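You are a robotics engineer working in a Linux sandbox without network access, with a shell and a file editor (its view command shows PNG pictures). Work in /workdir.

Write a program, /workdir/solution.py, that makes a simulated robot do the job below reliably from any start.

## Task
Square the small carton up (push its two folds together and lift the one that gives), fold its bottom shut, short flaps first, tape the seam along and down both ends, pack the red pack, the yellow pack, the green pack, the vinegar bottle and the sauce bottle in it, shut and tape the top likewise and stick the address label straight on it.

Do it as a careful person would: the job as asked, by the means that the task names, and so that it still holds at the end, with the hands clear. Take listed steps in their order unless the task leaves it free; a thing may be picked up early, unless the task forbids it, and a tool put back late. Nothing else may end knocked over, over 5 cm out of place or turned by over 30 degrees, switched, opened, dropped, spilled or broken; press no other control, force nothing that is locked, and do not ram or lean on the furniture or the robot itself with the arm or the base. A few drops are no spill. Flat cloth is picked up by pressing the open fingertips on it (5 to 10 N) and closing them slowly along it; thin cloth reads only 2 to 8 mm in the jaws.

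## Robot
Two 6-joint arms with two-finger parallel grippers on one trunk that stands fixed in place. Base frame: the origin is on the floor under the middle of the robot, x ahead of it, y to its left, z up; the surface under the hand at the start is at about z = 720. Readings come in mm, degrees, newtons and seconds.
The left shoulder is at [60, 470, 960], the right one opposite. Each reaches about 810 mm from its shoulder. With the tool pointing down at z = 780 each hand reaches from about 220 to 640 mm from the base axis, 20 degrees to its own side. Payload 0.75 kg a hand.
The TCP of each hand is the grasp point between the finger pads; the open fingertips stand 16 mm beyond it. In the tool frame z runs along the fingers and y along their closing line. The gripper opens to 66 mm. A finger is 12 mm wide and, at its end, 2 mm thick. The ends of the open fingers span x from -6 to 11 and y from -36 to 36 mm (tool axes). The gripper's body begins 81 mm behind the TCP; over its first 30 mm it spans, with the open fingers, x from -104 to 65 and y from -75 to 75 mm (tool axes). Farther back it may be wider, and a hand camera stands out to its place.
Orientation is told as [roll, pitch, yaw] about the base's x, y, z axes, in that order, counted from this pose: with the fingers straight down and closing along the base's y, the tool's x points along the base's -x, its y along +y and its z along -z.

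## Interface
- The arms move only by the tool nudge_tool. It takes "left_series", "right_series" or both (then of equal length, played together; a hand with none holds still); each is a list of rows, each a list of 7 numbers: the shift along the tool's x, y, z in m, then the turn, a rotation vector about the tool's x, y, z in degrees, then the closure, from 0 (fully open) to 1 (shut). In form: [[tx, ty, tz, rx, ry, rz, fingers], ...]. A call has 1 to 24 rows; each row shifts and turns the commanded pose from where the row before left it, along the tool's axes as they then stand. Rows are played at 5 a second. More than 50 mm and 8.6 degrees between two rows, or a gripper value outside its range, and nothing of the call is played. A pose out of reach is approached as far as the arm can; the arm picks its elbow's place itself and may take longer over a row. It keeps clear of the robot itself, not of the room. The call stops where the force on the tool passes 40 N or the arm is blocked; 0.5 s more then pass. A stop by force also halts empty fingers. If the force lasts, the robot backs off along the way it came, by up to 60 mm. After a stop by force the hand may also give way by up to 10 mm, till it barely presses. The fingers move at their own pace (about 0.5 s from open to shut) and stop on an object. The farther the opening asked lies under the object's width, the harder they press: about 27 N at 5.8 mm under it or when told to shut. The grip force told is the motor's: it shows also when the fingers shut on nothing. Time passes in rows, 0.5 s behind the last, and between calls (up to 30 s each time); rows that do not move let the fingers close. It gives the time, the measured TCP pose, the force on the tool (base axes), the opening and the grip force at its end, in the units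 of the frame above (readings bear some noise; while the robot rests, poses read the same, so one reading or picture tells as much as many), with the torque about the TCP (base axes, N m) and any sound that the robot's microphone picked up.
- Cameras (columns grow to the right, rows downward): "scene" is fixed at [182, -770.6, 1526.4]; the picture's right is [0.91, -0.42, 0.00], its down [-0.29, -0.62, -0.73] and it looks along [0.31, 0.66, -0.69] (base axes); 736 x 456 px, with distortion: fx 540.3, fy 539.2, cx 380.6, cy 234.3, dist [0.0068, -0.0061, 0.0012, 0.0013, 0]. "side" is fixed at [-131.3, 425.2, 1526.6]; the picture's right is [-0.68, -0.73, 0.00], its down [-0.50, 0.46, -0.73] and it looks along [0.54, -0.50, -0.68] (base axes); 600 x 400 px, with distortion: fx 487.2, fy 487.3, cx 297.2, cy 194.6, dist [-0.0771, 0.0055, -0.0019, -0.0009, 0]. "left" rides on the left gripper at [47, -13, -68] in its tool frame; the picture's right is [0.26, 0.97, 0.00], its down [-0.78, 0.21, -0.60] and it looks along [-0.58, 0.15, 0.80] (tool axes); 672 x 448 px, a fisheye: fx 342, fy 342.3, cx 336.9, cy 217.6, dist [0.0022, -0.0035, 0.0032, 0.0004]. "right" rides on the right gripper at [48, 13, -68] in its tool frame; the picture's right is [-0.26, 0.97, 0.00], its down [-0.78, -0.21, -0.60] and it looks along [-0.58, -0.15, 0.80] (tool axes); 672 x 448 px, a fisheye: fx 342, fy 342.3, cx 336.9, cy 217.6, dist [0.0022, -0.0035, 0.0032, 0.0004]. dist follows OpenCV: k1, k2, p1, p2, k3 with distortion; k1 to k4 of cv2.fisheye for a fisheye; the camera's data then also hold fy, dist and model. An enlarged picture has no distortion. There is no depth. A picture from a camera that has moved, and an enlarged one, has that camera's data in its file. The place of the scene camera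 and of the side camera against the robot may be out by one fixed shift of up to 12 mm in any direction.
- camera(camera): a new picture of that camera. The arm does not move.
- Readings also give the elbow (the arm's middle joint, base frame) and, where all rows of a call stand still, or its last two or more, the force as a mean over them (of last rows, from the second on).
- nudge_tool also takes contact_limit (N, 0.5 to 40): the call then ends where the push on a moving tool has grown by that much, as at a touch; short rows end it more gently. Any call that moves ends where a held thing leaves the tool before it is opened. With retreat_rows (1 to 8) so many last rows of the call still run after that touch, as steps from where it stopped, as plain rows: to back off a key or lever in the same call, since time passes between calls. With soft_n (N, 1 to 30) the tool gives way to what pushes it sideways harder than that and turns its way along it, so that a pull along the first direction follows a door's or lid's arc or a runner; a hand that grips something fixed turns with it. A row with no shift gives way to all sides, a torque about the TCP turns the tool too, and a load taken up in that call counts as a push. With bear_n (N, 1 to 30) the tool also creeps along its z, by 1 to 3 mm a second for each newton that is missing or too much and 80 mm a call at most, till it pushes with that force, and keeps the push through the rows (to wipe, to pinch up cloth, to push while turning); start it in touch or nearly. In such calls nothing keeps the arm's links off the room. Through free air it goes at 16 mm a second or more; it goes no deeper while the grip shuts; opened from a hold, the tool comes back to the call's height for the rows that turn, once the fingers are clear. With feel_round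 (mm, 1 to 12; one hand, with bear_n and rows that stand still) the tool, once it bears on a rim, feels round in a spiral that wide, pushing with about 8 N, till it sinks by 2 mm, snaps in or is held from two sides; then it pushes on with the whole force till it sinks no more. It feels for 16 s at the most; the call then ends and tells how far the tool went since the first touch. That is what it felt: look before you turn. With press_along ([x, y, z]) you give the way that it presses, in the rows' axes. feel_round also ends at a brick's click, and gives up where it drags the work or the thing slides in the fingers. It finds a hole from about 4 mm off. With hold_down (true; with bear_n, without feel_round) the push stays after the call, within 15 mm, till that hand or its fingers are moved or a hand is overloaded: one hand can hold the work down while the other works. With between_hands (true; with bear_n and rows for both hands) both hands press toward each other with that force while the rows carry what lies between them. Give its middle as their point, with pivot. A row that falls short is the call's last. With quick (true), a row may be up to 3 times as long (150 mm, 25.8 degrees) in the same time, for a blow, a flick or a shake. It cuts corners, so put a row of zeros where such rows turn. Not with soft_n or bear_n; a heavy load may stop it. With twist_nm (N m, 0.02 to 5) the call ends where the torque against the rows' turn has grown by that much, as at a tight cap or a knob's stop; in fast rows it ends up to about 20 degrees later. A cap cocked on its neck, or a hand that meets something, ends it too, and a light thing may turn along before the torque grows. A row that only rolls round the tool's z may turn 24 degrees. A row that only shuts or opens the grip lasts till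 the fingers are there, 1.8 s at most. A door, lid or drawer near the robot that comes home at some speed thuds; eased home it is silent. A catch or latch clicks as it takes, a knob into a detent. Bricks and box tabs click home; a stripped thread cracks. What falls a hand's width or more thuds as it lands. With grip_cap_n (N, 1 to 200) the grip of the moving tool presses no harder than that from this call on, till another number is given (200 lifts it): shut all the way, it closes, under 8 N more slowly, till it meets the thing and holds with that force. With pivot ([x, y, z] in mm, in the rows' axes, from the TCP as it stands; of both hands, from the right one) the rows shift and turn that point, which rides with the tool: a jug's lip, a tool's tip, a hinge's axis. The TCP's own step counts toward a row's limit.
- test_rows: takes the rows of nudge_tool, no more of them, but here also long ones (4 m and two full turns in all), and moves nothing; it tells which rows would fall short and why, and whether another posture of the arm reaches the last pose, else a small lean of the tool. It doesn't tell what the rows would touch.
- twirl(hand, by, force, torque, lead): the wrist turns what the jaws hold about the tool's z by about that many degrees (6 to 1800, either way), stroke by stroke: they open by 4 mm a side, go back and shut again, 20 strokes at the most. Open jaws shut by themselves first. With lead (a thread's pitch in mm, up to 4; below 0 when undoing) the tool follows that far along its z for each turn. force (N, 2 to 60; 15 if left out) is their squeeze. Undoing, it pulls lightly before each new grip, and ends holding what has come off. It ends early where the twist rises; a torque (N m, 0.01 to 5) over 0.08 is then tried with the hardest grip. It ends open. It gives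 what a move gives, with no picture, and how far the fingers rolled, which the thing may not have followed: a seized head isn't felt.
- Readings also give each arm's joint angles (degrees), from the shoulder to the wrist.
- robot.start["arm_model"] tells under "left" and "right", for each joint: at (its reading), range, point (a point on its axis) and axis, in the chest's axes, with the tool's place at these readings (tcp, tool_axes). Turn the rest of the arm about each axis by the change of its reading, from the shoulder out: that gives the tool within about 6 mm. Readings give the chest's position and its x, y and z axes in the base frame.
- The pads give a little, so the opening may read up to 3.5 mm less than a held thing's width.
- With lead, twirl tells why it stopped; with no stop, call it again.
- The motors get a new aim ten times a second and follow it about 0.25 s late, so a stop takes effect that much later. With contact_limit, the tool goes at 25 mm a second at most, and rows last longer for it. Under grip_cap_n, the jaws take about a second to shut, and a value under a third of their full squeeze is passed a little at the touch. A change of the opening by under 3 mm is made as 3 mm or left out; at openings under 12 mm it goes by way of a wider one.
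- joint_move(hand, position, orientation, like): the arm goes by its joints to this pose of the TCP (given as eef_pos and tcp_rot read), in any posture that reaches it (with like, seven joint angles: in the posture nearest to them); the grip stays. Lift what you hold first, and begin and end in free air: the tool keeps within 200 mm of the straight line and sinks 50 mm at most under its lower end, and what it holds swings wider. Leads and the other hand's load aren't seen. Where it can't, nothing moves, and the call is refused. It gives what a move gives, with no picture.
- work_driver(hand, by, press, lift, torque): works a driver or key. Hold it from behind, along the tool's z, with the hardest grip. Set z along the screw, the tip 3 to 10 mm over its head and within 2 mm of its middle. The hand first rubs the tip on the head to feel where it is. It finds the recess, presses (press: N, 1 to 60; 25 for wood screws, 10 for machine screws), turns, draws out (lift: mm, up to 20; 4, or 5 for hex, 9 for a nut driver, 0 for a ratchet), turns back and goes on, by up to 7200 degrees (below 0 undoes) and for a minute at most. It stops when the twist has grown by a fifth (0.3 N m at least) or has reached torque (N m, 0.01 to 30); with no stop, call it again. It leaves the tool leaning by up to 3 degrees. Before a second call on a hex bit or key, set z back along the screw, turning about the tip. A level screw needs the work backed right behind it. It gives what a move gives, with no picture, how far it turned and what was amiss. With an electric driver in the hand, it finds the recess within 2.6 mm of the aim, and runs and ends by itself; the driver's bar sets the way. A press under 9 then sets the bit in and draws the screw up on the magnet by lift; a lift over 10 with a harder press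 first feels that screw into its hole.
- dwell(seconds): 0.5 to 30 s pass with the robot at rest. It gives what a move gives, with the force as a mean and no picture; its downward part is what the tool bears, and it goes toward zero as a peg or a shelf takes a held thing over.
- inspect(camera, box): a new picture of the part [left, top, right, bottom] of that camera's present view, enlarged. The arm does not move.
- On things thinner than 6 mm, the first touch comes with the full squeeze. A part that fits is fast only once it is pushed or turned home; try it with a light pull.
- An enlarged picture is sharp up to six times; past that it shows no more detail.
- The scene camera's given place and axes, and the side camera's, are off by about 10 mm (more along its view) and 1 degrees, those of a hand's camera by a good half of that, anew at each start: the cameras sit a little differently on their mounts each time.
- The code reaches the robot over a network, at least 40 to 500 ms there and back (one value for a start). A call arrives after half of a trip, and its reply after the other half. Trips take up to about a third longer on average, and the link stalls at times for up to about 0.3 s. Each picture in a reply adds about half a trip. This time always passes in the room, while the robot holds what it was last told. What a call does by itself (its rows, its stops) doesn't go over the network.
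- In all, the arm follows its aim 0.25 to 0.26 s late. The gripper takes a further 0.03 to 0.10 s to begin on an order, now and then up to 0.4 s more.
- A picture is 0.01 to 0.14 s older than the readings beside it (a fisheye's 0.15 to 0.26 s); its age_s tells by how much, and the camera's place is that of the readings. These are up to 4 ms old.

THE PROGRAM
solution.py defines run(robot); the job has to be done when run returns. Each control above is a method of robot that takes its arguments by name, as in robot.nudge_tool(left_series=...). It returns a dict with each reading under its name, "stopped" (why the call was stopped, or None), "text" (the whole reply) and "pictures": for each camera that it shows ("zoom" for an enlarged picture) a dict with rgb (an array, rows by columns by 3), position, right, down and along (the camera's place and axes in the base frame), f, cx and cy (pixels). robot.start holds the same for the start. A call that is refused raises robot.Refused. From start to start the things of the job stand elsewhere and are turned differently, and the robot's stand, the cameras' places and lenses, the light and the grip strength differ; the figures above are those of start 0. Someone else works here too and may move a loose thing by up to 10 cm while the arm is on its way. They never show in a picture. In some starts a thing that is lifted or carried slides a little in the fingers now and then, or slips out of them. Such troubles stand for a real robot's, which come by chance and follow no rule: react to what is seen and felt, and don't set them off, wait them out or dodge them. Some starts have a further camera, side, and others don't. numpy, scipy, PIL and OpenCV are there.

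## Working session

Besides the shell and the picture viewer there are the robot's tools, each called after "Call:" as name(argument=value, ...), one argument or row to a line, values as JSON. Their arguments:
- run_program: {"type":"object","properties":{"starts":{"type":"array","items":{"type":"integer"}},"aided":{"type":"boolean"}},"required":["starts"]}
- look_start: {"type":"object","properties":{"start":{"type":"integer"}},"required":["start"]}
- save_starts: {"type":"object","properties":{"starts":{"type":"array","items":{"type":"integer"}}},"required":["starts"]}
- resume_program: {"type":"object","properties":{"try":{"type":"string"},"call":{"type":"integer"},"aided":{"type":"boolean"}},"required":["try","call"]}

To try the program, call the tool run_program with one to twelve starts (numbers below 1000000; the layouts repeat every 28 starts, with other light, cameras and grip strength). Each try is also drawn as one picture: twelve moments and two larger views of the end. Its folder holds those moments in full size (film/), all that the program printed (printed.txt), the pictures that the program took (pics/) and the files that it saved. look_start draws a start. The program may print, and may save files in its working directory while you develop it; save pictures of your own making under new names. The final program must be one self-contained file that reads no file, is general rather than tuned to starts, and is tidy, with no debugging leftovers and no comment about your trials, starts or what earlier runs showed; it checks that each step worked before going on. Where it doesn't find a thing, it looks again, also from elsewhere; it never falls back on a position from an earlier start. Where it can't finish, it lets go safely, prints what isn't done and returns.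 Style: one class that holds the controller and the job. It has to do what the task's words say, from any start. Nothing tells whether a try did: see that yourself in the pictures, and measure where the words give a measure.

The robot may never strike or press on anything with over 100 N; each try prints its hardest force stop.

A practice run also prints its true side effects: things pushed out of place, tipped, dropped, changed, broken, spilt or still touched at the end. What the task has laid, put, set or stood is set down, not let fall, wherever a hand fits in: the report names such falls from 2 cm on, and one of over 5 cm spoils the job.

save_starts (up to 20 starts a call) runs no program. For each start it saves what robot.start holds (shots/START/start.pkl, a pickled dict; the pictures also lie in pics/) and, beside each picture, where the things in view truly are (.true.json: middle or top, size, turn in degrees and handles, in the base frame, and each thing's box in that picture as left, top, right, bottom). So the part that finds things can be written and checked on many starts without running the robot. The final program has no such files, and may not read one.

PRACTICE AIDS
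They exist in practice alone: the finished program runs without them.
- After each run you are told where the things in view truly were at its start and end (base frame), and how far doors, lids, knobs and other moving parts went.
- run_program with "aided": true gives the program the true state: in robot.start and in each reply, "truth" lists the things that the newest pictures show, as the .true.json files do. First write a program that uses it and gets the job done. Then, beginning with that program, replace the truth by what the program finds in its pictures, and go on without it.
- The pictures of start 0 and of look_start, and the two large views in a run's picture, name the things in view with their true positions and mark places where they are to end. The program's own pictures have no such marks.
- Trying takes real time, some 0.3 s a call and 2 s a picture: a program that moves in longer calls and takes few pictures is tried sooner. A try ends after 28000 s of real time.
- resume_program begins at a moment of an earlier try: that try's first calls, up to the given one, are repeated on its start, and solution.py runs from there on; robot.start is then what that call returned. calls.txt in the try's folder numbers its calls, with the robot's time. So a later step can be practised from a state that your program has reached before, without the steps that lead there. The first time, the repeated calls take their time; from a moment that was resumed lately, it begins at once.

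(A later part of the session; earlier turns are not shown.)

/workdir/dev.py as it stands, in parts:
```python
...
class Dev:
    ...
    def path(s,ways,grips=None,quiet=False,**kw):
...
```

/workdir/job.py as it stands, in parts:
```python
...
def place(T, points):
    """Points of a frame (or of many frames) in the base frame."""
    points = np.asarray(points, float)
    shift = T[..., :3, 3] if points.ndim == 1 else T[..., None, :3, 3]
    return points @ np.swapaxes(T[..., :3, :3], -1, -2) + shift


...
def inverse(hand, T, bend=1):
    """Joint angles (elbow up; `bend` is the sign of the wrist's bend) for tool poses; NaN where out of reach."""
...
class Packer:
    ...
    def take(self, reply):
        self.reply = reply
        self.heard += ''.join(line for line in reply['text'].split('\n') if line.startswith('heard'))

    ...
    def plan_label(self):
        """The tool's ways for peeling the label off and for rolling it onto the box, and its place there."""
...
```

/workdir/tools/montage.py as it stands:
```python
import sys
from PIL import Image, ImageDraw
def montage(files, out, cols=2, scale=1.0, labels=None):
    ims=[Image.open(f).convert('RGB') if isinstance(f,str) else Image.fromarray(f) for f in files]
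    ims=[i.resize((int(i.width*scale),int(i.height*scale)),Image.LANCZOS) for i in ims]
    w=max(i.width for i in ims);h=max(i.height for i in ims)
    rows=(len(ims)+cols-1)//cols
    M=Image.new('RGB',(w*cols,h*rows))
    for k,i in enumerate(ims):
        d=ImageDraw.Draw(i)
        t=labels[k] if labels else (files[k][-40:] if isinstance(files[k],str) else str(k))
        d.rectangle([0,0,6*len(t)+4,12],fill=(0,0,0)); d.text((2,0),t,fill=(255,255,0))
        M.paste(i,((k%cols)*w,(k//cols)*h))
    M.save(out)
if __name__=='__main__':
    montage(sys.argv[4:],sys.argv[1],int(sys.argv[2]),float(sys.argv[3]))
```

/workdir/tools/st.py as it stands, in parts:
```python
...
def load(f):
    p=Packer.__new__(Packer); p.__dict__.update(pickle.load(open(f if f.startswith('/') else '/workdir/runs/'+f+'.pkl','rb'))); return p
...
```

```bash
cd /workdir; for s in 6 8; do echo "### $s"; tail -28 runs/102_start$s/log.txt | cut -c1-200; done; echo '### 16'; sed -n '/^== 13/,$p' runs/102_start16/log.txt | cut -c1-150 | head -24
```

```text
### 6
            ~~~~~~~~~^^^^^^^^^^^^^^^^^^^^^
  File "/workdir/job.py", line 1967, in attempt
    step()
    ~~~~^^
  File "/workdir/dv.py", line 123, in counted
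    try: step()
         ~~~~^^
  File "/workdir/job.py", line 1954, in <lambda>
    *((f'packing the {name}', lambda name=name: self.pack(name), ('box', name)) for name in STOWAGE),
                                                ~~~~~~~~~^^^^^^
  File "/workdir/job.py", line 1838, in pack
    self.look_at_box('left')
    ~~~~~~~~~~~~~~~~^^^^^^^^
  File "/workdir/job.py", line 1846, in look_at_box
    if not self.adopt('box', *self.fit('box', views, self.things['box'], 5)):
                              ~~~~~~~~^^^^^^^^^^^^^^^^^^^^^^^^^^^^^^^^^^^^^
  File "/workdir/dv.py", line 79, in fit
    r=Packer.fit(s,name,views,guess,slack,spread); s.lastviews=[v['n'] for v in views]; return r
  File "/workdir/job.py", line 1052, in fit
    numbers, support = fit_outline(best_views(views, corners), shape, np.r_[spread, loose])
                                   ~~~~~~~~~~^^^^^^^^^^^^^^^^
  File "/workdir/job.py", line 606, in best_views
    shown = np.mean(~np.isnan(seen_at(views, points)[..., 0]), axis=1)
                              ~~~~~~~^^^^^^^^^^^^^^^
  File "/workdir/job.py", line 480, in seen_at
    colours[np.array([unit(view['pose'][:3, 3] - points)[..., 2] < 0.45 for view in views])] = np.nan
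    ~~~~~~~^^^^^^^^^^^^^^^^^^^^^^^^^^^^^^^^^^^^^^^^^^^^^^^^^^^^^^^^^^^^^^^^^^^^^^^^^^^^^^^^^
IndexError: arrays used as indices must be of integer (or boolean) type
### 8
            ~~~~~~~~~^^^^^^^^^^^^^^^^^^^^^
  File "/workdir/job.py", line 1967, in attempt
    step()
    ~~~~^^
  File "/workdir/dv.py", line 123, in counted
    try: step()
         ~~~~^^
  File "/workdir/job.py", line 1954, in <lambda>
    *((f'packing the {name}', lambda name=name: self.pack(name), ('box', name)) for name in STOWAGE),
                                                ~~~~~~~~~^^^^^^
  File "/workdir/job.py", line 1838, in pack
    self.look_at_box('left')
    ~~~~~~~~~~~~~~~~^^^^^^^^
  File "/workdir/job.py", line 1846, in look_at_box
    if not self.adopt('box', *self.fit('box', views, self.things['box'], 5)):
                              ~~~~~~~~^^^^^^^^^^^^^^^^^^^^^^^^^^^^^^^^^^^^^
  File "/workdir/dv.py", line 79, in fit
    r=Packer.fit(s,name,views,guess,slack,spread); s.lastviews=[v['n'] for v in views]; return r
  File "/workdir/job.py", line 1052, in fit
    numbers, support = fit_outline(best_views(views, corners), shape, np.r_[spread, loose])
                                   ~~~~~~~~~~^^^^^^^^^^^^^^^^
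  File "/workdir/job.py", line 606, in best_views
    shown = np.mean(~np.isnan(seen_at(views, points)[..., 0]), axis=1)
                              ~~~~~~~^^^^^^^^^^^^^^^
  File "/workdir/job.py", line 480, in seen_at
    colours[np.array([unit(view['pose'][:3, 3] - points)[..., 2] < 0.45 for view in views])] = np.nan
    ~~~~~~~^^^^^^^^^^^^^^^^^^^^^^^^^^^^^^^^^^^^^^^^^^^^^^^^^^^^^^^^^^^^^^^^^^^^^^^^^^^^^^^^^
IndexError: arrays used as indices must be of integer (or boolean) type
### 16
== 13 sticking the label on call 934 t 1423 cpu 57
   saw label [937, 940] 0.43 at [ 598 -322  798] -92 moved [-0.7 -0.6  2.1] -0.2 err [-2.8 -2.7  3.2] -0.3
   saw label [947] 0.39 at [ 599 -322  798] -92 moved [ 0.9 -0.4 -0.3] 0.2 err [-1.9 -3.1  2.9] -0.2
      953 shut [-2.8  2.7 -3.2] yaw 0 tilt 0 [794.0, 796.0] r e[ 0.6 -0.8 -2.7] w0.0
      959 off [-2.8  2.7 -3.2] yaw 0 tilt 0 [794.0, 796.0] r e[-1.2 -0.2 -2.3] w0.0
      971 hover [ -48.  -242.8  -69.5] yaw -140 tilt 0 [794.0, 796.0] l e[-2.  -1.9 -0.8] w65.8 r e[-0.6  0.4 -1.4] w0.0
      972 lay [ -48.  -242.8  -69.5] yaw -140 tilt 0 [794.0, 796.0] l e[-2.  -1.9 -0.9] w65.8 r e[-0.5 -0.8  2.5] w0.0
      973 lay [ -48.  -242.8  -69.5] yaw -140 tilt 0 [794.0, 796.0] l e[-2.  -1.9 -0.9] w65.8 r e[-1.  -0.6  3. ] w0.0
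      974 lay [ -48.  -242.8  -69.5] yaw -140 tilt 0 [794.0, 796.0] l e[-2.  -1.9 -0.9] w65.8 r e[ 0.2 -1.3  2.9] w0.0
      975 lay [ -48.  -242.8  -69.5] yaw -140 tilt 0 [794.0, 796.0] l e[-2.  -1.9 -0.9] w65.8 r e[-0.8 -0.7  2.4] w0.0
      976 lay [ -48.  -242.8  -69.5] yaw -140 tilt 0 [794.0, 796.0] l e[-2.  -1.9 -0.9] w65.8 r e[-1.1 -0.1  1.7] w0.0
      980 held [ -48.  -242.8  -69.5] yaw -140 tilt 0 [794.0, 796.0] l e[-0.1  3.  -5.8] w39.9 r e[-1.4 -0.5 -0.2] w0.0
      981 open [ -48.  -242.8  -69.5] yaw -140 tilt 0 [794.0, 796.0] l e[-0.1  2.9 -5.9] w39.9 r e[-1.5 -0.5 -0.4] w11.9
      984 out [ -48.  -242.8  -69.5] yaw -140 tilt 0 [794.0, 796.0] l e[-0.1  2.9 -5.9] w39.9 r e[-1.1 -0.7  3.3] w11.9
      989 free [ -48.  -242.8  -69.5] yaw -140 tilt 0 [794.0, 796.0] l e[-0.2 -1.   0.5] w65.8 r e[-1.4 -1.8 -2.2] w11.9
      997 dab [ -48.  -242.8  -69.5] yaw -140 tilt 0 [794.0, 796.0] r e[-0.1  1.1 -0.8] w50.0
      1001 dab [ -48.  -242.8  -69.5] yaw -140 tilt 0 [794.0, 796.0] r e[ 0.3  1.6 -0.8] w50.0
      1005 dab [ -48.  -242.8  -69.5] yaw -140 tilt 0 [794.0, 796.0] r e[ 0.3  0.6 -0.4] w50.0
      1009 dab [ -48.  -242.8  -69.5] yaw -140 tilt 0 [794.0, 796.0] r e[ 0.  -0.7 -1. ] w50.0
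      1013 dab [ -48.  -242.8  -69.5] yaw -140 tilt 0 [794.0, 796.0] r e[-0.4 -0.9 -1.4] w50.0
      1017 dab [ -48.  -242.8  -69.5] yaw -140 tilt 0 [794.0, 796.0] r e[-0.   0.3 -1.8] w50.0
      1021 dab [ -48.  -242.8  -69.5] yaw -140 tilt 0 [794.0, 796.0] r e[-0.5 -0.2 -2.3] w50.0
      1021 done [ -48.  -242.8  -69.5] yaw -140 tilt 0 [794.0, 796.0] l e[-0.5  0.7  0.9] w65.8 r e[-0.5 -0.2 -2.3] w50.0
== 14 drawing the hands clear call 1021 t 1542 cpu 60
```

```bash
cd /workdir; cat src/m_sight.py src/e_models.py
```

```text
    # ------------------------------------------------------------------ cameras

    def photos(self, *hands):
        """Pictures of the hands' cameras, with the arms at rest."""
        self.drive({h: [self.goal[h]] for h in hands})
        return [self.view_of(h, self.robot.camera(camera=h)['pictures'][h]) for h in hands]

    def view_of(self, hand, picture):
        given = pose(picture['position'], axes(picture['along'], x=np.array(picture['right'])))
        view = {'rgb': picture['rgb'], 'hand': hand, 'model': picture['model'], 'dist': np.array(picture['dist']),
                'focal': np.array([picture['f'], picture['fy']]), 'centre': np.array([picture['cx'], picture['cy']]),
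                'read': self.joints(hand) - self.zero[hand] - BACKLASH * self.sense[hand],
                'seat': inv(self.read_pose(hand)) @ given, 'opening': self.reply[hand + '_width']}
        self.seat[hand] = view['seat']
        view['image'] = past_fingers(self.locate(view))
        return view

    def locate(self, view, slack=0.0):
        """Gives a picture the pose that follows from the present calibration."""
        hand = view['hand']
        view['joints'] = view['read'] + self.zero[hand] + slack
        view['tool'] = forward(hand, view['joints'])
        view['pose'] = view['tool'] @ self.mount[hand] @ view['seat']
        return view

    def calibrate(self, views):
        """Finds the joints' zero errors and the cameras' seats from points seen in pairs of pictures.

        Each picture also gets a little slack of its own in every joint. Returns the number of
        point pairs that agree with the result.
        """
        found, pairs = [features(view) for view in views], []
        for i, j in itertools.combinations(range(len(views)), 2):
            a, b = matches(found[i], found[j])
            moved = length(a - b) > 6
            if moved.sum() >= 8:
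                pairs.append((i, j, sight_lines(views[i], a[moved]), sight_lines(views[j], b[moved])))
        steady = {}
        for hand in HANDS:
            own = [view for view in views if view['hand'] == hand]
            steady[hand] = dict(own[0], grey=np.percentile([v['rgb'].mean(2) for v in own], 70, axis=0).astype('f'))
        spread = np.array(([2, 1, 1, 4, 3, 3] + [5, 5, 5, 0.3, 0.3, 0.3]) * 2 + [0.08] * 6 * len(views))
        state, agreeing = np.zeros(len(spread)), 0
        for tolerance in [30, 20, 14, 10, 7, 5, 3.5, 2.5, 2, 1.5, 1.2, 1, 0.8] + [0.7] * 7:
            effects = self.apply_calibration(views, state)
            normal, gradient, agreeing = np.diag(spread ** -2.0), state / spread ** 2, 0
            for i, j, a, b in pairs:
                A, B = views[i]['pose'], views[j]['pose']
                a, b, base = a @ A[:3, :3].T, b @ B[:3, :3].T, B[:3, 3] - A[:3, 3]
                e, across = unit(base), np.cross(a, b)
                scale = views[i]['focal'][0] / np.hypot(length(np.cross(a, e)), length(np.cross(b, e)))
                miss = across @ e * scale
                slide = (across - np.outer(across @ e, e)) / length(base)
                rows = (np.hstack([-slide, np.radians(np.cross(a, np.cross(b, e)))]) @ effects[i]
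                        + np.hstack([slide, np.radians(np.cross(b, np.cross(e, a)))]) @ effects[j]) * scale[:, None]
                weight = 1 / (1 + (miss / tolerance) ** 2) ** 2 / tolerance ** 2
                normal += rows.T * weight @ rows
                gradient += rows.T @ (weight * miss)
                agreeing += np.sum(np.abs(miss) < 1)
            for hand, first in zip(HANDS, (6, 18)) if tolerance < 2 else ():
                miss, rows = self.finger_misses(steady[hand], 12 if tolerance > 1 else 5)
                weight = 0.5 / (1 + (miss / tolerance / 3) ** 2)
                normal[first:first + 6, first:first + 6] += rows.T * weight @ rows
                gradient[first:first + 6] += rows.T @ (weight * miss)
            state -= np.linalg.solve(normal, gradient)
        self.apply_calibration(views, state)
        return agreeing

    def apply_calibration(self, views, state):
        """Adopts a calibration and tells how each camera pose changes with each of its numbers."""
        for hand, part in zip(HANDS, state[:24].reshape(2, 12)):
            self.goal[hand] = self.goal[hand] + part[:6] - self.zero[hand]
            self.zero[hand] = part[:6].copy()
            eye = next(view['seat'][:3, 3] for view in views if view['hand'] == hand)
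            self.mount[hand] = pose(eye + part[6:9], rot(part[9:])) @ pose(-eye)
        effects = np.zeros((len(views), 6, len(state)))
        for k, view in enumerate(views):
            own, first = slice(24 + 6 * k, 30 + 6 * k), 12 * HANDS.index(view['hand'])
            self.locate(view, state[own])
            J = jacobian(view['hand'], view['joints'], view['pose'][:3, 3])
            effects[k][:, own] = effects[k][:, first:first + 6] = J
            effects[k][:, first + 6:first + 12] = np.kron(np.eye(2), view['tool'][:3, :3])
        return effects

    def finger_misses(self, view, reach):
        """How far the fingers' outline is drawn from where it is seen, and how the camera's seat changes that."""
        view = dict(view, pose=self.mount[view['hand']] @ view['seat'])
        points, ways = along(np.concatenate([FINGER_OUTLINE, FINGER_OUTLINE[:, ::-1] * [1, -1, 1]]), 3)
        grey, uv, normal = cross_sections(view, view['grey'], points, ways, reach)
        offset, _ = peaks(ndimage.gaussian_filter1d(np.nan_to_num(grey), 1.5, axis=1, order=1))
        arms = np.radians(points - view['pose'][:3, 3])
        changes = [X, Y, Z] + [np.cross(e, arms) for e in (X, Y, Z)]
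        return -offset, np.stack([((pixels(view, points - c) - uv) * normal).sum(1) for c in changes], axis=1)

    def viewpoint(self, hand, target, distance, bearing, height):
        """A posture from which a hand's camera sees a point past the fingers, from near the bearing and height asked."""
        tries = np.array(list(itertools.product((0, -20, 20, -40, 40, -70, 70), (0, 15, -12, 30), (1, 0.85, 1.2),
                                                range(-120, 121, 30))))
        turn, rise, far, roll = tries.T
        up = np.minimum(height + rise, 88)
        back = np.column_stack([cos(bearing + turn) * cos(up), sin(bearing + turn) * cos(up), sin(up)])
        camera = axes(-back, y=X) @ rot(Z, roll) @ rot(X, -14)
        q = inverse(hand, pose(target + distance * far[:, None] * back, camera) @ inv(self.mount[hand] @ self.seat[hand]))
        cost = np.abs(turn) / 2 + np.abs(rise) / 1.5 + 40 * np.abs(far - 1) + length(q - REST) / 12
        order = np.flatnonzero(joint_room(q[:, None]) > 8)
        order = order[np.argsort(cost[order])][:60]
        room = self.clearance({hand: q[order]}, self.obstacles()) if len(order) else np.zeros(1)
        if room.max() < 20:
            return None
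        return q[order[np.argmax(room >= min(room.max(), 45))]]

    def look(self, target, distance, bearings, height):
        """Pictures of a point; `bearings` tells for each hand from which side."""
        postures = {h: q for h, bearing in bearings.items()
                    for q in [self.viewpoint(h, target, distance, bearing, height)] if q is not None}
        if len(postures) > 1 and apart(*postures.values()) < 30:
            return [view for h in postures for view in self.look(target, distance, {h: bearings[h]}, height)]
        postures = {h: q for h, q in postures.items() if self.route({h: q}, self.obstacles())}
        if not postures:
            return []
        self.travel(postures, opening={h: OPENING for h in postures if not len(self.held[h])})
        return self.photos(*postures)


def cuboid(x, y, z):
    return np.array(list(itertools.product(x, y, z)), float)


def turned(x, y, *rings):
    """Corners of a round body with rings (radius, height) about an upright axis."""
    return np.array([(x + r * cos(a), y + r * sin(a), z) for r, z in rings for a in range(0, 360, 20)])


# Middle and spread of each colour, as log(red / green), log(green / blue) and log brightness.
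COLOURS = {'card': ((0.19, 0.34, 4.9), (0.10, 0.13, 0.7)), 'red': ((0.82, 0.12, 4.7), (0.25, 0.16, 0.7)),
           'yellow': ((0.13, 1.0, 5.25), (0.13, 0.45, 0.45)), 'green': ((-0.5, 0.45, 4.6), (0.2, 0.2, 0.7)),
           'white': ((0, 0.02, 5.5), (0.08, 0.1, 0.5)), 'grey': ((0, 0.02, 5.1), (0.07, 0.1, 0.5)),
           'dark': ((-0.1, -0.05, 4.1), (0.12, 0.16, 0.5)), 'tape': ((0.42, 0.8, 4.7), (0.13, 0.3, 0.7)),
           'vinegar': ((0.6, 0.85, 4.3), (0.16, 0.3, 0.6)), 'sauce': ((1.0, 0.65, 4.3), (0.2, 0.3, 0.6))}
# What each thing looks like: convex parts, each a colour and its corners in the thing's frame.
MODELS = {**{name: [(name.split()[0], cuboid((-35.2, 35.2), (-2.8, 2.8), (93, 112)))] for name in PACKS},
          **{name: [(cap, turned(0, 0, (10.3, 78), (10.3, 92))),
                    (name.split()[0], turned(0, 0, (15.6, 48), (15.6, 59), (10, 74)))]
             for name, cap in zip(BOTTLES, ('white', 'red'))},
          'tray': [('grey', cuboid((-100, 100), (-125, 125), (9, 14)))],
          'card': [('grey', cuboid((0, 70), (-215, 215), (0, 2)))],
          'flat carton': [('card', cuboid((-183, 183), (-143.5, 143.5), (6, 12)))],
          'label': [('white', cuboid((-38.2, 38.2), (-57.2, 57.2), (-0.3, 0.3))),
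                    ('dark', cuboid((-58.7, 58.7), (-23, 83), (-73.5, -2)))],
          'gun': [('red', cuboid((-148, -21), (-27.2, -6.8), (15, 42.5))),
                  ('red', turned(40, 8, (35.8, 51), (35.8, 53))), ('tape', turned(40, 8, (54.4, 4.5), (54.4, 51))),
                  ('tape', turned(140.5, -49.5, (13.5, 4.5), (13.5, 51)))]}
# The height of each thing's frame over the table, the turns at which it is sought, the support that its outline needs,
# and what goes with it.
STANDS_AT = {**dict.fromkeys(PACKS + BOTTLES, 6), 'label': 75}
YAWS = {**dict.fromkeys(PACKS + ('tray',), np.arange(0, 180, 5)), **dict.fromkeys(BOTTLES, [0]),
        **dict.fromkeys(('gun', 'label'), np.arange(-180, 180, 5)),
        'flat carton': np.arange(-140, -39, 3), 'card': np.arange(-24, 31, 3)}
ALIKE_AT = {**dict.fromkeys(PACKS + ('tray',), 180), **dict.fromkeys(BOTTLES, 1)}
LEAST_SUPPORT = {**dict.fromkeys(PACKS, 0.18), **dict.fromkeys(BOTTLES, 0.11), 'tray': 0.25, 'card': 0.12,
                 'flat carton': 0.26, 'label': 0.25, 'gun': 0.14, 'box': 0.1}
LOOKERS = {'flat carton': HANDS, 'box': HANDS, 'gun': ['right'], 'label': ['right']}
ATTACHED = {'label': ('feeder', (0, 28, -75)), 'card': ('card top', (0, 0, 0))}


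def box_model(shear, flaps):
    """Walls and flaps of the box. `flaps` holds the folding angles at the top and at the bottom, short flaps first."""
    corners = np.array([(-110, 75, 0), (110, 75, 0), (110, -75, 0), (-110, -75, 0)], float)
    corners[:, :2] += np.outer([-1, -1, 1, 1], [75 * sin(shear), 75 - 75 * cos(shear)])
    parts = []
    for k, (a, b) in enumerate(corners[[(3, 0), (1, 2), (0, 1), (2, 3)], :]):
        wall, half, hinge = pose((a + b) / 2, axes(Z, x=b - a)), length(b - a) / 2, 64 if k < 2 else 68
        parts.append(place(wall, cuboid((-half, half), (-1.5, 1.5), (-hinge, hinge))))
        for up, angles in zip((1, -1), flaps):
            flap = wall @ pose(up * hinge * Z, rot(X, up * angles[k]))
            parts.append(place(flap, cuboid((4 - half, half - 4), (-1.5, 1.5), (0, 75 * up))))
    return [('card', part) for part in parts]


def likeness(rgb, colour):
    """How well colours match a named one, from 0 to 1."""
    logs, (middle, spread) = np.log(rgb + np.float32(10)), np.array(COLOURS[colour], np.float32)
    shade = np.stack([logs[..., 0] - logs[..., 1], logs[..., 1] - logs[..., 2], logs.mean(-1)], axis=-1)
    return np.exp(-0.5 * (((shade - middle) / spread) ** 2).sum(-1))


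def past_fingers(view):
    """A hand's picture with NaN where its own fingers are."""
    mask, points = np.zeros(view['rgb'].shape[:2], np.uint8), finger_points(view['opening'])
    for finger in np.split(points[np.argsort(points[:, 1])], 2):
        cv2.fillConvexPoly(mask, cv2.convexHull(pixels(view, place(view['tool'], finger)).astype(np.int32)), 1)
    return np.where(cv2.dilate(mask, np.ones((11, 11), np.uint8))[..., None], np.nan, view['rgb']).astype(np.float32)


def seen_at(views, points):
    """The colour at which each picture shows points; NaN where it doesn't, or only from very low down."""
    colours = np.array([sample(view['image'], pixels(view, points)) for view in views])
    colours[np.array([unit(view['pose'][:3, 3] - points)[..., 2] < 0.45 for view in views])] = np.nan
    return colours


def vote(values):
    """Mean over the pictures that show a place; it counts for less where few do."""
    return np.nansum(values, axis=0) / (np.sum(~np.isnan(values), axis=0) + 0.3)


def candidates(views, model, height, middle, reach, yaws, count=4):
    """Level poses within a reach (x, y) of a place where a model's tops have their colours and their rims do not."""
    corners = np.concatenate([part for _, part in model])
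    radius = length(corners[:, :2]).max()
    step = np.clip(radius / 40, 2, 4)
    rim, n = int(3 + radius / step / 8), int(radius / step * 1.13 + 5)
    x, y = (c + step * np.arange(-n - r // step, n + r // step + 1) for c, r in zip(middle, reach))
    scores = np.zeros((len(yaws), len(x), len(y)), np.float32)
    for colour, part in model:
        top = part[:, 2].max() - min(np.ptp(part[:, 2]) / 2, 3 if len(part) < 40 else 99)
        points = np.stack(np.meshgrid(x, y, [height + top], indexing='ij'), axis=-1)[:, :, 0]
        match = vote(likeness(seen_at(views, points), colour)).astype(np.float32)
        for score, yaw in zip(scores, yaws):
            inside = np.zeros((2 * n + 1, 2 * n + 1), np.uint8)
            foot = (part @ rot(Z, yaw).T)[:, 1::-1] / step + n
            cv2.fillConvexPoly(inside, cv2.convexHull(foot.round().astype(np.int32)), 1)
            around = ndimage.binary_dilation(inside, iterations=rim) - inside.astype(float)
            score += cv2.filter2D(match, -1, inside / inside.sum() - around / around.sum())
    best, found = scores.max(0)[n:-n, n:-n], []
    for _ in range(count):
        i, j = np.unravel_index(best.argmax(), best.shape)
        found.append(level(x[i + n], y[j + n], height, yaws[scores[:, i + n, j + n].argmax()]))
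        best[np.hypot(*np.ogrid[-i:best.shape[0] - i, -j:best.shape[1] - j]) * step < 20] = -1
    return np.array(found)


def outline(parts, eye):
    """Points in sight on the outlines of convex parts: for each its part, two corners and its share of the second."""
    hulls, rows, first = [ConvexHull(part) for part in parts], [], 0
    corners = np.concatenate(parts)
    spacing = np.clip(np.ptp(corners, axis=0).max() / 30, 3, 10)
    for k, hull in enumerate(hulls):
        facing = hull.equations @ [*eye, 1] > 0
        for face, opposite in zip(*np.nonzero(facing[:, None] & ~facing[hull.neighbors])):
            a, b = first + np.delete(hull.simplices[face], opposite)
            n = round(length(corners[a] - corners[b]) / spacing + 0.2)
            rows += [(k, a, b, (i + 0.5) / n) for i in range(n)]
        first += len(hull.points)
    rows = np.array(rows).reshape(-1, 4)
    (part, a, b), share = rows[:, :3].T.astype(int), rows[:, 3:]
    rays = corners[a] + share * (corners[b] - corners[a]) - eye
    clear = np.ones(len(rays), bool)
    for hull in hulls:
        rate = rays @ hull.equations[:, :3].T + 1e-9
        cut = -(hull.equations @ [*eye, 1] + 0.5) / rate
        entry, leave = np.where(rate < 0, cut, 0).max(1), np.where(rate > 0, cut, 9).min(1)
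        clear &= (entry > leave) | (entry > 1 - 3 / length(rays))
    return part[clear], a[clear], b[clear], share[clear]


def edge_evidence(view, model, changes, reach):
    """For points on a model's outline in a picture: how much each place across it looks like that outline, how far
    each of the changes to the corners moves it (pixels), and the pixels to the mm."""
    parts, eye = [part for _, part in model], view['pose'][:3, 3]
    part, a, b, share = outline(parts, eye)
    if not len(part):
        return np.zeros((0, 4 * reach + 1)), np.zeros((0, len(changes))), np.zeros(0)
    corners = np.concatenate(parts)
    points = corners[a] + share * (corners[b] - corners[a])
    rgb, uv, normal = cross_sections(view, view['image'], points, unit(corners[b] - corners[a]), reach)
    flip = ((pixels(view, np.array([p.mean(0) for p in parts]))[part] - uv) * normal).sum(1) > 0
    rgb[flip], normal[flip] = rgb[flip, ::-1], -normal[flip]
    match = np.zeros(rgb.shape[:2])
    for k, (colour, _) in enumerate(model):
        match[part == k] = likeness(rgb[part == k], colour)
    slope = length(ndimage.gaussian_filter1d(rgb, 1.4, axis=1, order=1))
    inside, outside = (ndimage.shift(match, (0, k), order=0, mode='nearest') for k in (4, -4))
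    evidence = np.nan_to_num(slope / (slope + 5) * (0.15 + 0.85 * inside) * (1 - 0.4 * outside))
    moved = points + changes[:, a] + share * (changes[:, b] - changes[:, a])
    effect = ((pixels(view, moved) - uv) * normal).sum(-1).T
    shown = ~np.isnan(slope[:, slope.shape[1] // 2])
    return evidence[shown], effect[shown], view['focal'][0] / length(points - eye)[shown]


def best_trial(evidence, effect):
    """The change of the numbers that brings most of an outline onto its evidence, by random search."""
    chance, state, middle = np.random.default_rng(0), np.zeros(effect.shape[1]), evidence.shape[1] // 2
    for size in (1.2, 1.2, 1, 0.7, 0.5, 0.3, 0.2):
        moves = chance.normal(size=(900, len(state))) * (chance.random((900, len(state))) < 3 / len(state))
        trials = np.vstack([state, state + size * moves])
        spots = np.clip((2 * trials @ effect.T + middle + 0.5).astype(int), 0, 2 * middle)
        state = trials[(evidence[np.arange(len(evidence)), spots].mean(1) - 0.002 * (trials ** 2).sum(1)).argmax()]
    return state


def fit_outline(views, shape, spread):
    """Fits a model, shape(numbers), to pictures. The numbers lie about zero with the given spreads.

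    Returns them, and how well the outline then stands out (0 to about 0.7).
    """
    def corners(numbers):
        return np.concatenate([part for _, part in shape(numbers)])

    steps = np.diag(spread)[np.flatnonzero(spread)]
    state = np.zeros(len(steps))
    for reach, width in ((48, 0), (14, 2), (8, 1.2), (6, 1), (6, 1)):
        now = state @ steps
        changes = np.array([corners(now + step / 20) for step in steps]) - corners(now)
        evidence, effect, scale = (np.concatenate(v) for v in
                                   zip(*[edge_evidence(view, shape(now), changes, reach) for view in views]))
        if len(evidence) < 8:
            return now, 0.0
        if not width:
            broad = ndimage.maximum_filter1d(evidence, 3, axis=1)
            state = best_trial(ndimage.gaussian_filter1d(broad, 1 + 2 * scale.mean(), axis=1), 20 * effect)
            continue
        effect, width, step = 20 * effect, np.maximum(width * scale, 1.5), 0 * state
        miss, height = peaks(evidence * np.exp(-0.08 * (np.arange(-reach, reach + 0.1, 0.5) / width[:, None]) ** 2))
        for _ in range(4):
            weight = height ** 2 / (1 + ((miss - effect @ step) / width * 1.5) ** 2) / scale ** 2
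            step = np.linalg.solve(effect.T * weight @ effect + np.eye(len(steps)), effect.T @ (weight * miss) - state)
        state = state + step
    return state @ steps, np.sum(height * np.exp(-0.5 * ((miss - effect @ step) / width) ** 2)) / (len(miss) + 15)


def best_views(views, points, count=5):
    """The pictures that show most of these points from near by."""
    shown = np.mean(~np.isnan(seen_at(views, points)[..., 0]), axis=1)
    worth = shown / [length(view['pose'][:3, 3] - points.mean(0)) for view in views]
    return [views[k] for k in np.argsort(-worth)[:count]]


def likeliest(fits, favour_first):
    """The best supported of some fits, with an edge for the one that was expected."""
    return fits[np.argmax([fit[2] * (1.15 if favour_first and k == 0 else 1) for k, fit in enumerate(fits)])]


def near(A, B):
    distance, angle = gap(A, B)
    return distance < 14 and angle < 7
```

```bash
cd /workdir; cat tools/rv.py; python3 tools/rv.py 102_start16 2 1 947 961; grep -E 'saw label|shut|off' runs/102_start{1,11,21,25}/log.txt runs/100_start7/log.txt | cut -c1-150
```

```text
import sys,pickle,glob; sys.path.insert(0,'/workdir'); sys.path.insert(0,'/workdir/tools')
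from dv import *
from PIL import Image
from montage import montage
def rundir(r): return sorted(glob.glob(f'/workdir/runs/{r}*'))[0] if '/' not in r else r
def files(r): return [f for f in sorted(glob.glob(rundir(r)+'/pics/*.png'),key=lambda f:int(f.split('/')[-1].split('_')[0])) if '/000_' not in f and ('left' in f or 'right' in f)]
def runviews(r,ns=None):
    V=pickle.load(open(rundir(r)+'/views.pkl','rb')); F=files(r); F=F[len(F)-len(V):] if len(F)>len(V) and V[0]['n']>5 else F; out={}
    for v,f in zip(V,F):
        if ns is None or v['n'] in ns:
            v['file']=f; v['rgb']=np.array(Image.open(f).convert('RGB')); v['image']=past_fingers(v); out[v['n']]=v
    return out
if __name__=='__main__':
    ns=[int(a) for a in sys.argv[4:]]; V=runviews(sys.argv[1],ns); montage([V[n]['rgb'] for n in ns],'/workdir/view/m.png',int(sys.argv[2]),float(sys.argv[3]),[str(n) for n in ns])
runs/102_start1/log.txt:   saw label [36, 40, 41] 0.52 at [ 462 -332  795] -83 err [ 3.3 -0.8  0.2] 0.0
runs/102_start1/log.txt:   saw label [955, 958] 0.49 at [ 463 -332  796] -83 moved [ 0.4 -0.1  0.5] -0.3 err [ 3.7 -0.9  0.7] -0.3
runs/102_start1/log.txt:   saw label [967] 0.47 at [ 462 -331  794] -83 moved [-1.   0.5 -1.2] -0.0 err [ 2.7 -0.4 -0.5] -0.3
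runs/102_start1/log.txt:      971 shut [ 2.3 -7.   8.3] yaw -1 tilt 1 [795.0, 812.0] r e[ 4.  -2.7 -0.5] w0.0
runs/102_start1/log.txt:      977 off [ -1.8 -50.8  84.3] yaw -1 tilt 38 [847.0, 913.0] r e[ 0.6 -1.5  0.2] w0.0
runs/102_start11/log.txt:   saw label [36, 40, 41] 0.51 at [ 461 -367  796] -85 err [6.7 4.8 1.1] 0.5
runs/102_start11/log.txt:   saw label [924, 927] 0.44 at [ 460 -368  798] -85 moved [-0.4 -0.6  1.8] -0.1 err [6.3 4.2 2.9] 0.4
runs/102_start11/log.txt:   saw label [933] 0.45 at [ 459 -367  796] -84 moved [-1.2  0.6 -1.6] 0.2 err [5.1 4.8 1.3] 0.6
runs/102_start11/log.txt:      938 shut [ 3.5 -7.6  7.1] yaw 0 tilt 4 [795.0, 814.0] r e[ 0.1 -1.3  1.5] w0.0
runs/102_start11/log.txt:      944 off [  2.1 -53.7  82.1] yaw 0 tilt 39 [847.0, 913.0] r e[-1.1 -2.5  1.3] w0.0
runs/102_start21/log.txt:   saw label [36, 40, 41] 0.53 at [ 485 -481  796] -87 err [-5.9 -6.   0.7] -0.4
runs/102_start21/log.txt:   saw label [925, 928] 0.43 at [ 485 -481  799] -87 moved [-0.  -0.2  2.9] 0.0 err [-5.9 -6.2  3.6] -0.4
runs/102_start21/log.txt:   saw label [938] 0.45 at [ 484 -480  798] -87 moved [-1.3  1.3 -0.3] -0.1 err [-7.2 -4.9  3.2] -0.5
runs/102_start21/log.txt:      942 shut [-6.   5.2  6.4] yaw 0 tilt 5 [795.0, 815.0] r e[-0.3 -1.4  0.1] w0.4
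runs/102_start21/log.txt:      948 off [ -6.  -39.8  83.4] yaw 0 tilt 39 [849.0, 915.0] r e[-0.2 -1.  -0. ] w0.4
runs/102_start25/log.txt:   saw label [36, 40, 41] 0.42 at [ 438 -268  796] -93 err [-1.8  3.   0.9] -0.4
runs/102_start25/log.txt:   saw label [1168, 1171] 0.34 at [ 438 -270  798] -93 moved [-0.1 -1.6  1.9] 0.2 err [-1.9  1.4  2.8] -0.2
runs/102_start25/log.txt:   saw label [1179] 0.45 at [ 439 -268  797] -94 moved [ 1.   1.8 -1.1] -0.3 err [-0.9  3.2  1.7] -0.5
runs/102_start25/log.txt:      1185 shut [3.2 3.1 7.2] yaw 0 tilt 6 [795.0, 816.0] r e[2.8 0.6 0.3] w0.0
runs/102_start25/log.txt:      1191 off [ -0.1 -44.2  84.2] yaw 0 tilt 39 [849.0, 915.0] r e[ 0.4 -0.8  0.2] w0.0
runs/100_start7/log.txt:   saw label [36, 40, 41] 0.45 at [ 456 -358  795] -86 err [ 1.2  6.4 -0.4] 1.0
runs/100_start7/log.txt:   saw label [854, 857] 0.43 at [ 457 -358  796] -86 moved [ 0.5 -0.4  1.2] -0.4 err [1.8 6.  0.8] 0.6
runs/100_start7/log.txt:   saw label [866] 0.49 at [ 459 -358  795] -86 moved [ 1.8  0.5 -1.1] 0.1 err [ 3.6  6.5 -0.3] 0.7
runs/100_start7/log.txt:      872 shut [ 6.  -0.2  9.2] yaw -1 tilt 4 [795.0, 814.0] r e[ 1.4 -0.1  1.2] w0.0
runs/100_start7/log.txt:      878 off [  6.1 -46.3  83.2] yaw 0 tilt 39 [846.0, 912.0] r e[ 2.  -0.9 -1.1] w0.0Traceback (most recent call last):
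  File "/workdir/tools/rv.py", line 14, in <module>
    ns=[int(a) for a in sys.argv[4:]]; V=runviews(sys.argv[1],ns); montage([V[n]['rgb'] for n in ns],'/workdir/view/m.png',int(sys.argv[2]),float(sys.argv[3]),[str(n) for n in ns])
                                                                            ~^^^
KeyError: 961
```

```bash
cd /workdir; python3 - <<'E'
import pickle
for r in ('102_start16','102_start21'):
    V=pickle.load(open(f'runs/{r}/views.pkl','rb')); print([v['n'] for v in V if v['step']==13])
E
python3 tools/rv.py 102_start16 2 1 947 960 2>&1 | tail -1;  python3 - <<'E'
import sys; sys.path.insert(0,'/workdir/tools'); sys.path.insert(0,'/workdir')
from st import *
for r in ('102_start16','102_start21','102_start1','102_start11','102_start25'):
    p=load(r+'/s13'); 
    try:
        (take,bend),(lay,lb,at)=p.plan_label(); print(r,p.dbg,bend,lb,place(inv(p.things['label']),take[2][:3,3]), (inv(p.things['label'])@take[2])[:3,2]*100, inverse('right',take[2],bend))
    except Exception as e: print(r,e)
E
```

```text
[937, 940, 947, 959, 971, 984, 989]
[925, 928, 938, 948, 962, 975, 980]
KeyError: 960
102_start16 (0, -1, -7, -3) 1 1 [  3.  -35.5  35.3] [  0.   42.3 -90.6] [ 19.7  30.3  95.8 -17.4  31.7 125. ]
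102_start21 (0, 1, -1, -3) -1 1 [ -3.  -54.3  16.5] [  0.   90.6 -42.3] [ -5.7  28.1 152.5  -8.3 -65.6 -90.1]
102_start1 (0, 1, -1, -3) 1 1 [ -3.  -54.3  16.5] [  0.   90.6 -42.3] [  33.7   28.3  150.2 -153.    63.7   89.2]
102_start11 (0, 1, -1, -3) 1 1 [ -3.  -54.3  16.5] [ -0.   90.6 -42.3] [  26.6   28.   153.5 -159.1   66.4   90.6]
102_start25 (0, 1, -1, -3) 1 1 [ -3.  -54.3  16.5] [  0.   90.6 -42.3] [  56.8   29.8  138.5 -114.4   59.7   78.3]
```

```bash
cd /workdir; sed -n '/^== 1/,$p' runs/102_start23/log.txt | cut -c1-190 | head -34; echo; sed -n '/^== 1/,/^== 2/p' runs/102_start22/log.txt | cut -c1-190
```

```text
== 1 squaring the carton up call 41 t 49 cpu 19
plan 17 [ 389.2 -188.8] -85 {'left': (-45, 110, -1), 'right': (-45, 110, -1)}
   saw flat carton [49, 50] 0.34 at [ 474 -208  712] -79 moved [ 1.  -5.8 -3.1] -0.4 err [ 5.2 -1.6 -8.2] -0.1
   saw flat carton [59, 60] 0.47 at [ 395 -191  713] -83 moved [ 5.8 -2.3 -1.7] 1.4 err [ 2.1  3.4 -6.8] 0.7
plan 22 [ 352.9 -175.9] -83 {'left': (-25, 150, -1), 'right': (-25, 150, -1)}
   MISS flat carton [66, 67] 0.22 at [ 394 -195  713] -86 moved [-0.5 -3.7  0. ] -3.0 err [ 5.5 -0.  -6.8] -2.2
   saw flat carton [70, 71] 0.36 at [ 397 -195  716] -83 moved [ 2.5 -4.   2.7] -0.2 err [ 4.9 -0.6 -4.1] 0.6
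   saw flat carton [81, 82] 0.42 at [ 361 -178  714] -83 moved [ 8.2 -2.4  1.1] 0.4 err [ 0.8  3.1 -5.7] 1.1
plan 23 [ 361.  -178.3] -83 {'left': (-45, 150, -1), 'right': (-45, 150, -1)}
   saw flat carton [89, 90] 0.44 at [ 367 -178  713] -83 moved [ 5.8  0.  -1.6] -0.2 err [ 6.9  3.1 -7.3] 0.9
   STOP 99 stopped in row 5 (right hand): the force on the tool passed its limit at 50 N (the readings are from after the stop); the commanded pose is 
   at call 99 in drive < follow < move < open_sleeve < open_sleeve < square_up
Trouble in squaring the carton up: a move ended early (stopped in row 5 (right hand): the force on the tool passed its limit at 50 N (the readings are from after the stop); the commanded pos
   saw flat carton [107, 108] 0.44 at [ 362 -177  715] -82 moved [-5.2  1.7  2. ] 0.9 err [ 0.5  4.7 -5.3] 0.8
plan 23 [ 361.7 -176.6] -82 {'left': (-45, 150, -1), 'right': (-45, 150, -1)}
   saw flat carton [114, 115] 0.46 at [ 367 -178  712] -83 moved [ 5.2 -1.3 -2.5] -0.4 err [ 6.2  3.5 -7.7] 0.4
   STOP 124 stopped in row 5 (right hand): the force on the tool passed its limit at 40 N (the readings are from after the stop); the commanded pose is 
   at call 124 in drive < follow < move < open_sleeve < open_sleeve < square_up
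Trouble in squaring the carton up: a move ended early (stopped in row 5 (right hand): the force on the tool passed its limit at 40 N (the readings are from after the stop); the commanded pos
   saw flat carton [132, 133] 0.44 at [ 362 -177  715] -82 moved [-5.3  1.3  3. ] 0.5 err [ 1.3  4.7 -4.8] 0.9
plan 24 [ 361.6 -176.6] -82 {'left': (-45, 150, -1), 'right': (-45, 150, -1)}
   saw flat carton [140, 141] 0.46 at [ 367 -177  712] -82 moved [ 5.2 -0.7 -3.1] -0.3 err [ 6.9  4.1 -7.9] 0.5
   STOP 150 stopped in row 5 (right hand): the force on the tool passed its limit at 40 N (the readings are from after the stop); the commanded pose is 
   at call 150 in drive < follow < move < open_sleeve < open_sleeve < square_up
GIVEN UP squaring the carton up a move ended early (stopped in row 5 (right hand): the force on the tool passed its limit at 40 N (the readings are from after the stop); the commanded pose i
FAILED squaring the carton up

== 1 squaring the carton up call 41 t 48 cpu 23
plan 23 [ 358.2 -206.2] -83 {'left': (0, 110, -1), 'right': (0, 110, -1)}
   saw flat carton [47, 48] 0.42 at [ 425 -222  722] -79 moved [ 2.2 -0.2  2.7] -1.5 err [ 0.9 -0.8  2.5] -1.8
   saw flat carton [57, 58] 0.44 at [ 366 -212  721] -83 moved [ 8.2 -5.4  0.8] 0.4 err [-3.9 -5.3  0.5] 0.2
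plan 19 [ 366.4 -211.7] -83 {'left': (0, 110, -1), 'right': (0, 110, -1)}
   saw flat carton [63, 64] 0.43 at [ 370 -209  721] -83 moved [4.  2.5 0.6] -0.6 err [ 0.8 -2.7  1.1] -0.4
      79 touch l e[ 0.4 -1.1  0.5] F[-9 -4  1] r e[-0.7  0.1  0.4] F[ 1 -2  0] | lw:2 rw:2 c[362, -135, 722] -83 0
      80 2 l e[ 1.1 -1.   0.9] F[-11  -1   3] r e[-0.4  0.9  0.7] F[ 8 -2  0] | lw:2 rw:2 c[362, -135, 722] -83 0
      82 8 l e[ 2.  -0.5  0.6] F[-27  -2   7] r e[-0.8  0.8  2.8] F[22  1 -1] | lw:9 rw:9 c[362, -135, 722] -83 0
      83 15 l e[ 2.5 -0.2  0.7] F[-27  -1   6] r e[-1.4  0.3  4.9] F[23  0  2] | lw:17 rw:17 c[363, -136, 722] -83 0
      84 24 l e[ 2.7 -0.6  0.7] F[-11   4   4] r e[-1.5  1.8  5.1] F[18 -2  2] | lw:26 rw:26 c[363, -137, 722] -83 0
      85 34 l e[ 3.1 -1.8 -0.1] F[-9  2  0] r e[-1.2  3.3  5.2] F[12  0  1] | lw:37 rw:37 c[363, -138, 723] -82 0
      86 46 l e[ 2.5 -4.1 -2.8] F[ 2  4 -3] r e[-2.6  3.1  5.5] F[ 5  0 -1] | lw:50 rw:50 c[361, -139, 724] -82 1
      87 60 l e[-1.9 -0.5 -2.9] F[ 1  2 -3] r e[-0.2 -0.   3.7] F[ 3  0 -2] | lw:59 rw:59 c[368, -163, 727] -81 3
      88 74 l e[-2.7  0.4 -0.8] F[-7 -2  0] r e[1.9 2.4 3.2] F[ 3  0 -1] | lw:73 rw:73 c[374, -200, 730] -80 3
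      89 88 l e[-1.5  1.2 -2.2] F[-8 -2  1] r e[3.5 2.9 3.2] F[ 2  0 -3] | lw:87 rw:87 c[378, -235, 730] -81 3
      94 135 l e[-1.3 -0.1 -3.3] F[6 3 0] r e[ 1.6 -0.3 -0.5] F[ 1 -3  1] | lw:39 rw:39 c[366, -164, 722] -83 0
   saw box [101, 102] 0.12 at [ 375 -246  798] -83 moved [ 0.2 -2.1  0.8] 0.1 err [  8.6 -82.1   1.5] -0.3 sh 2 [-1  2  0 -1 -1  2  0  0] | lw:39 rw:39
== 2 standing it bottom up call 102 t 165 cpu 28
```

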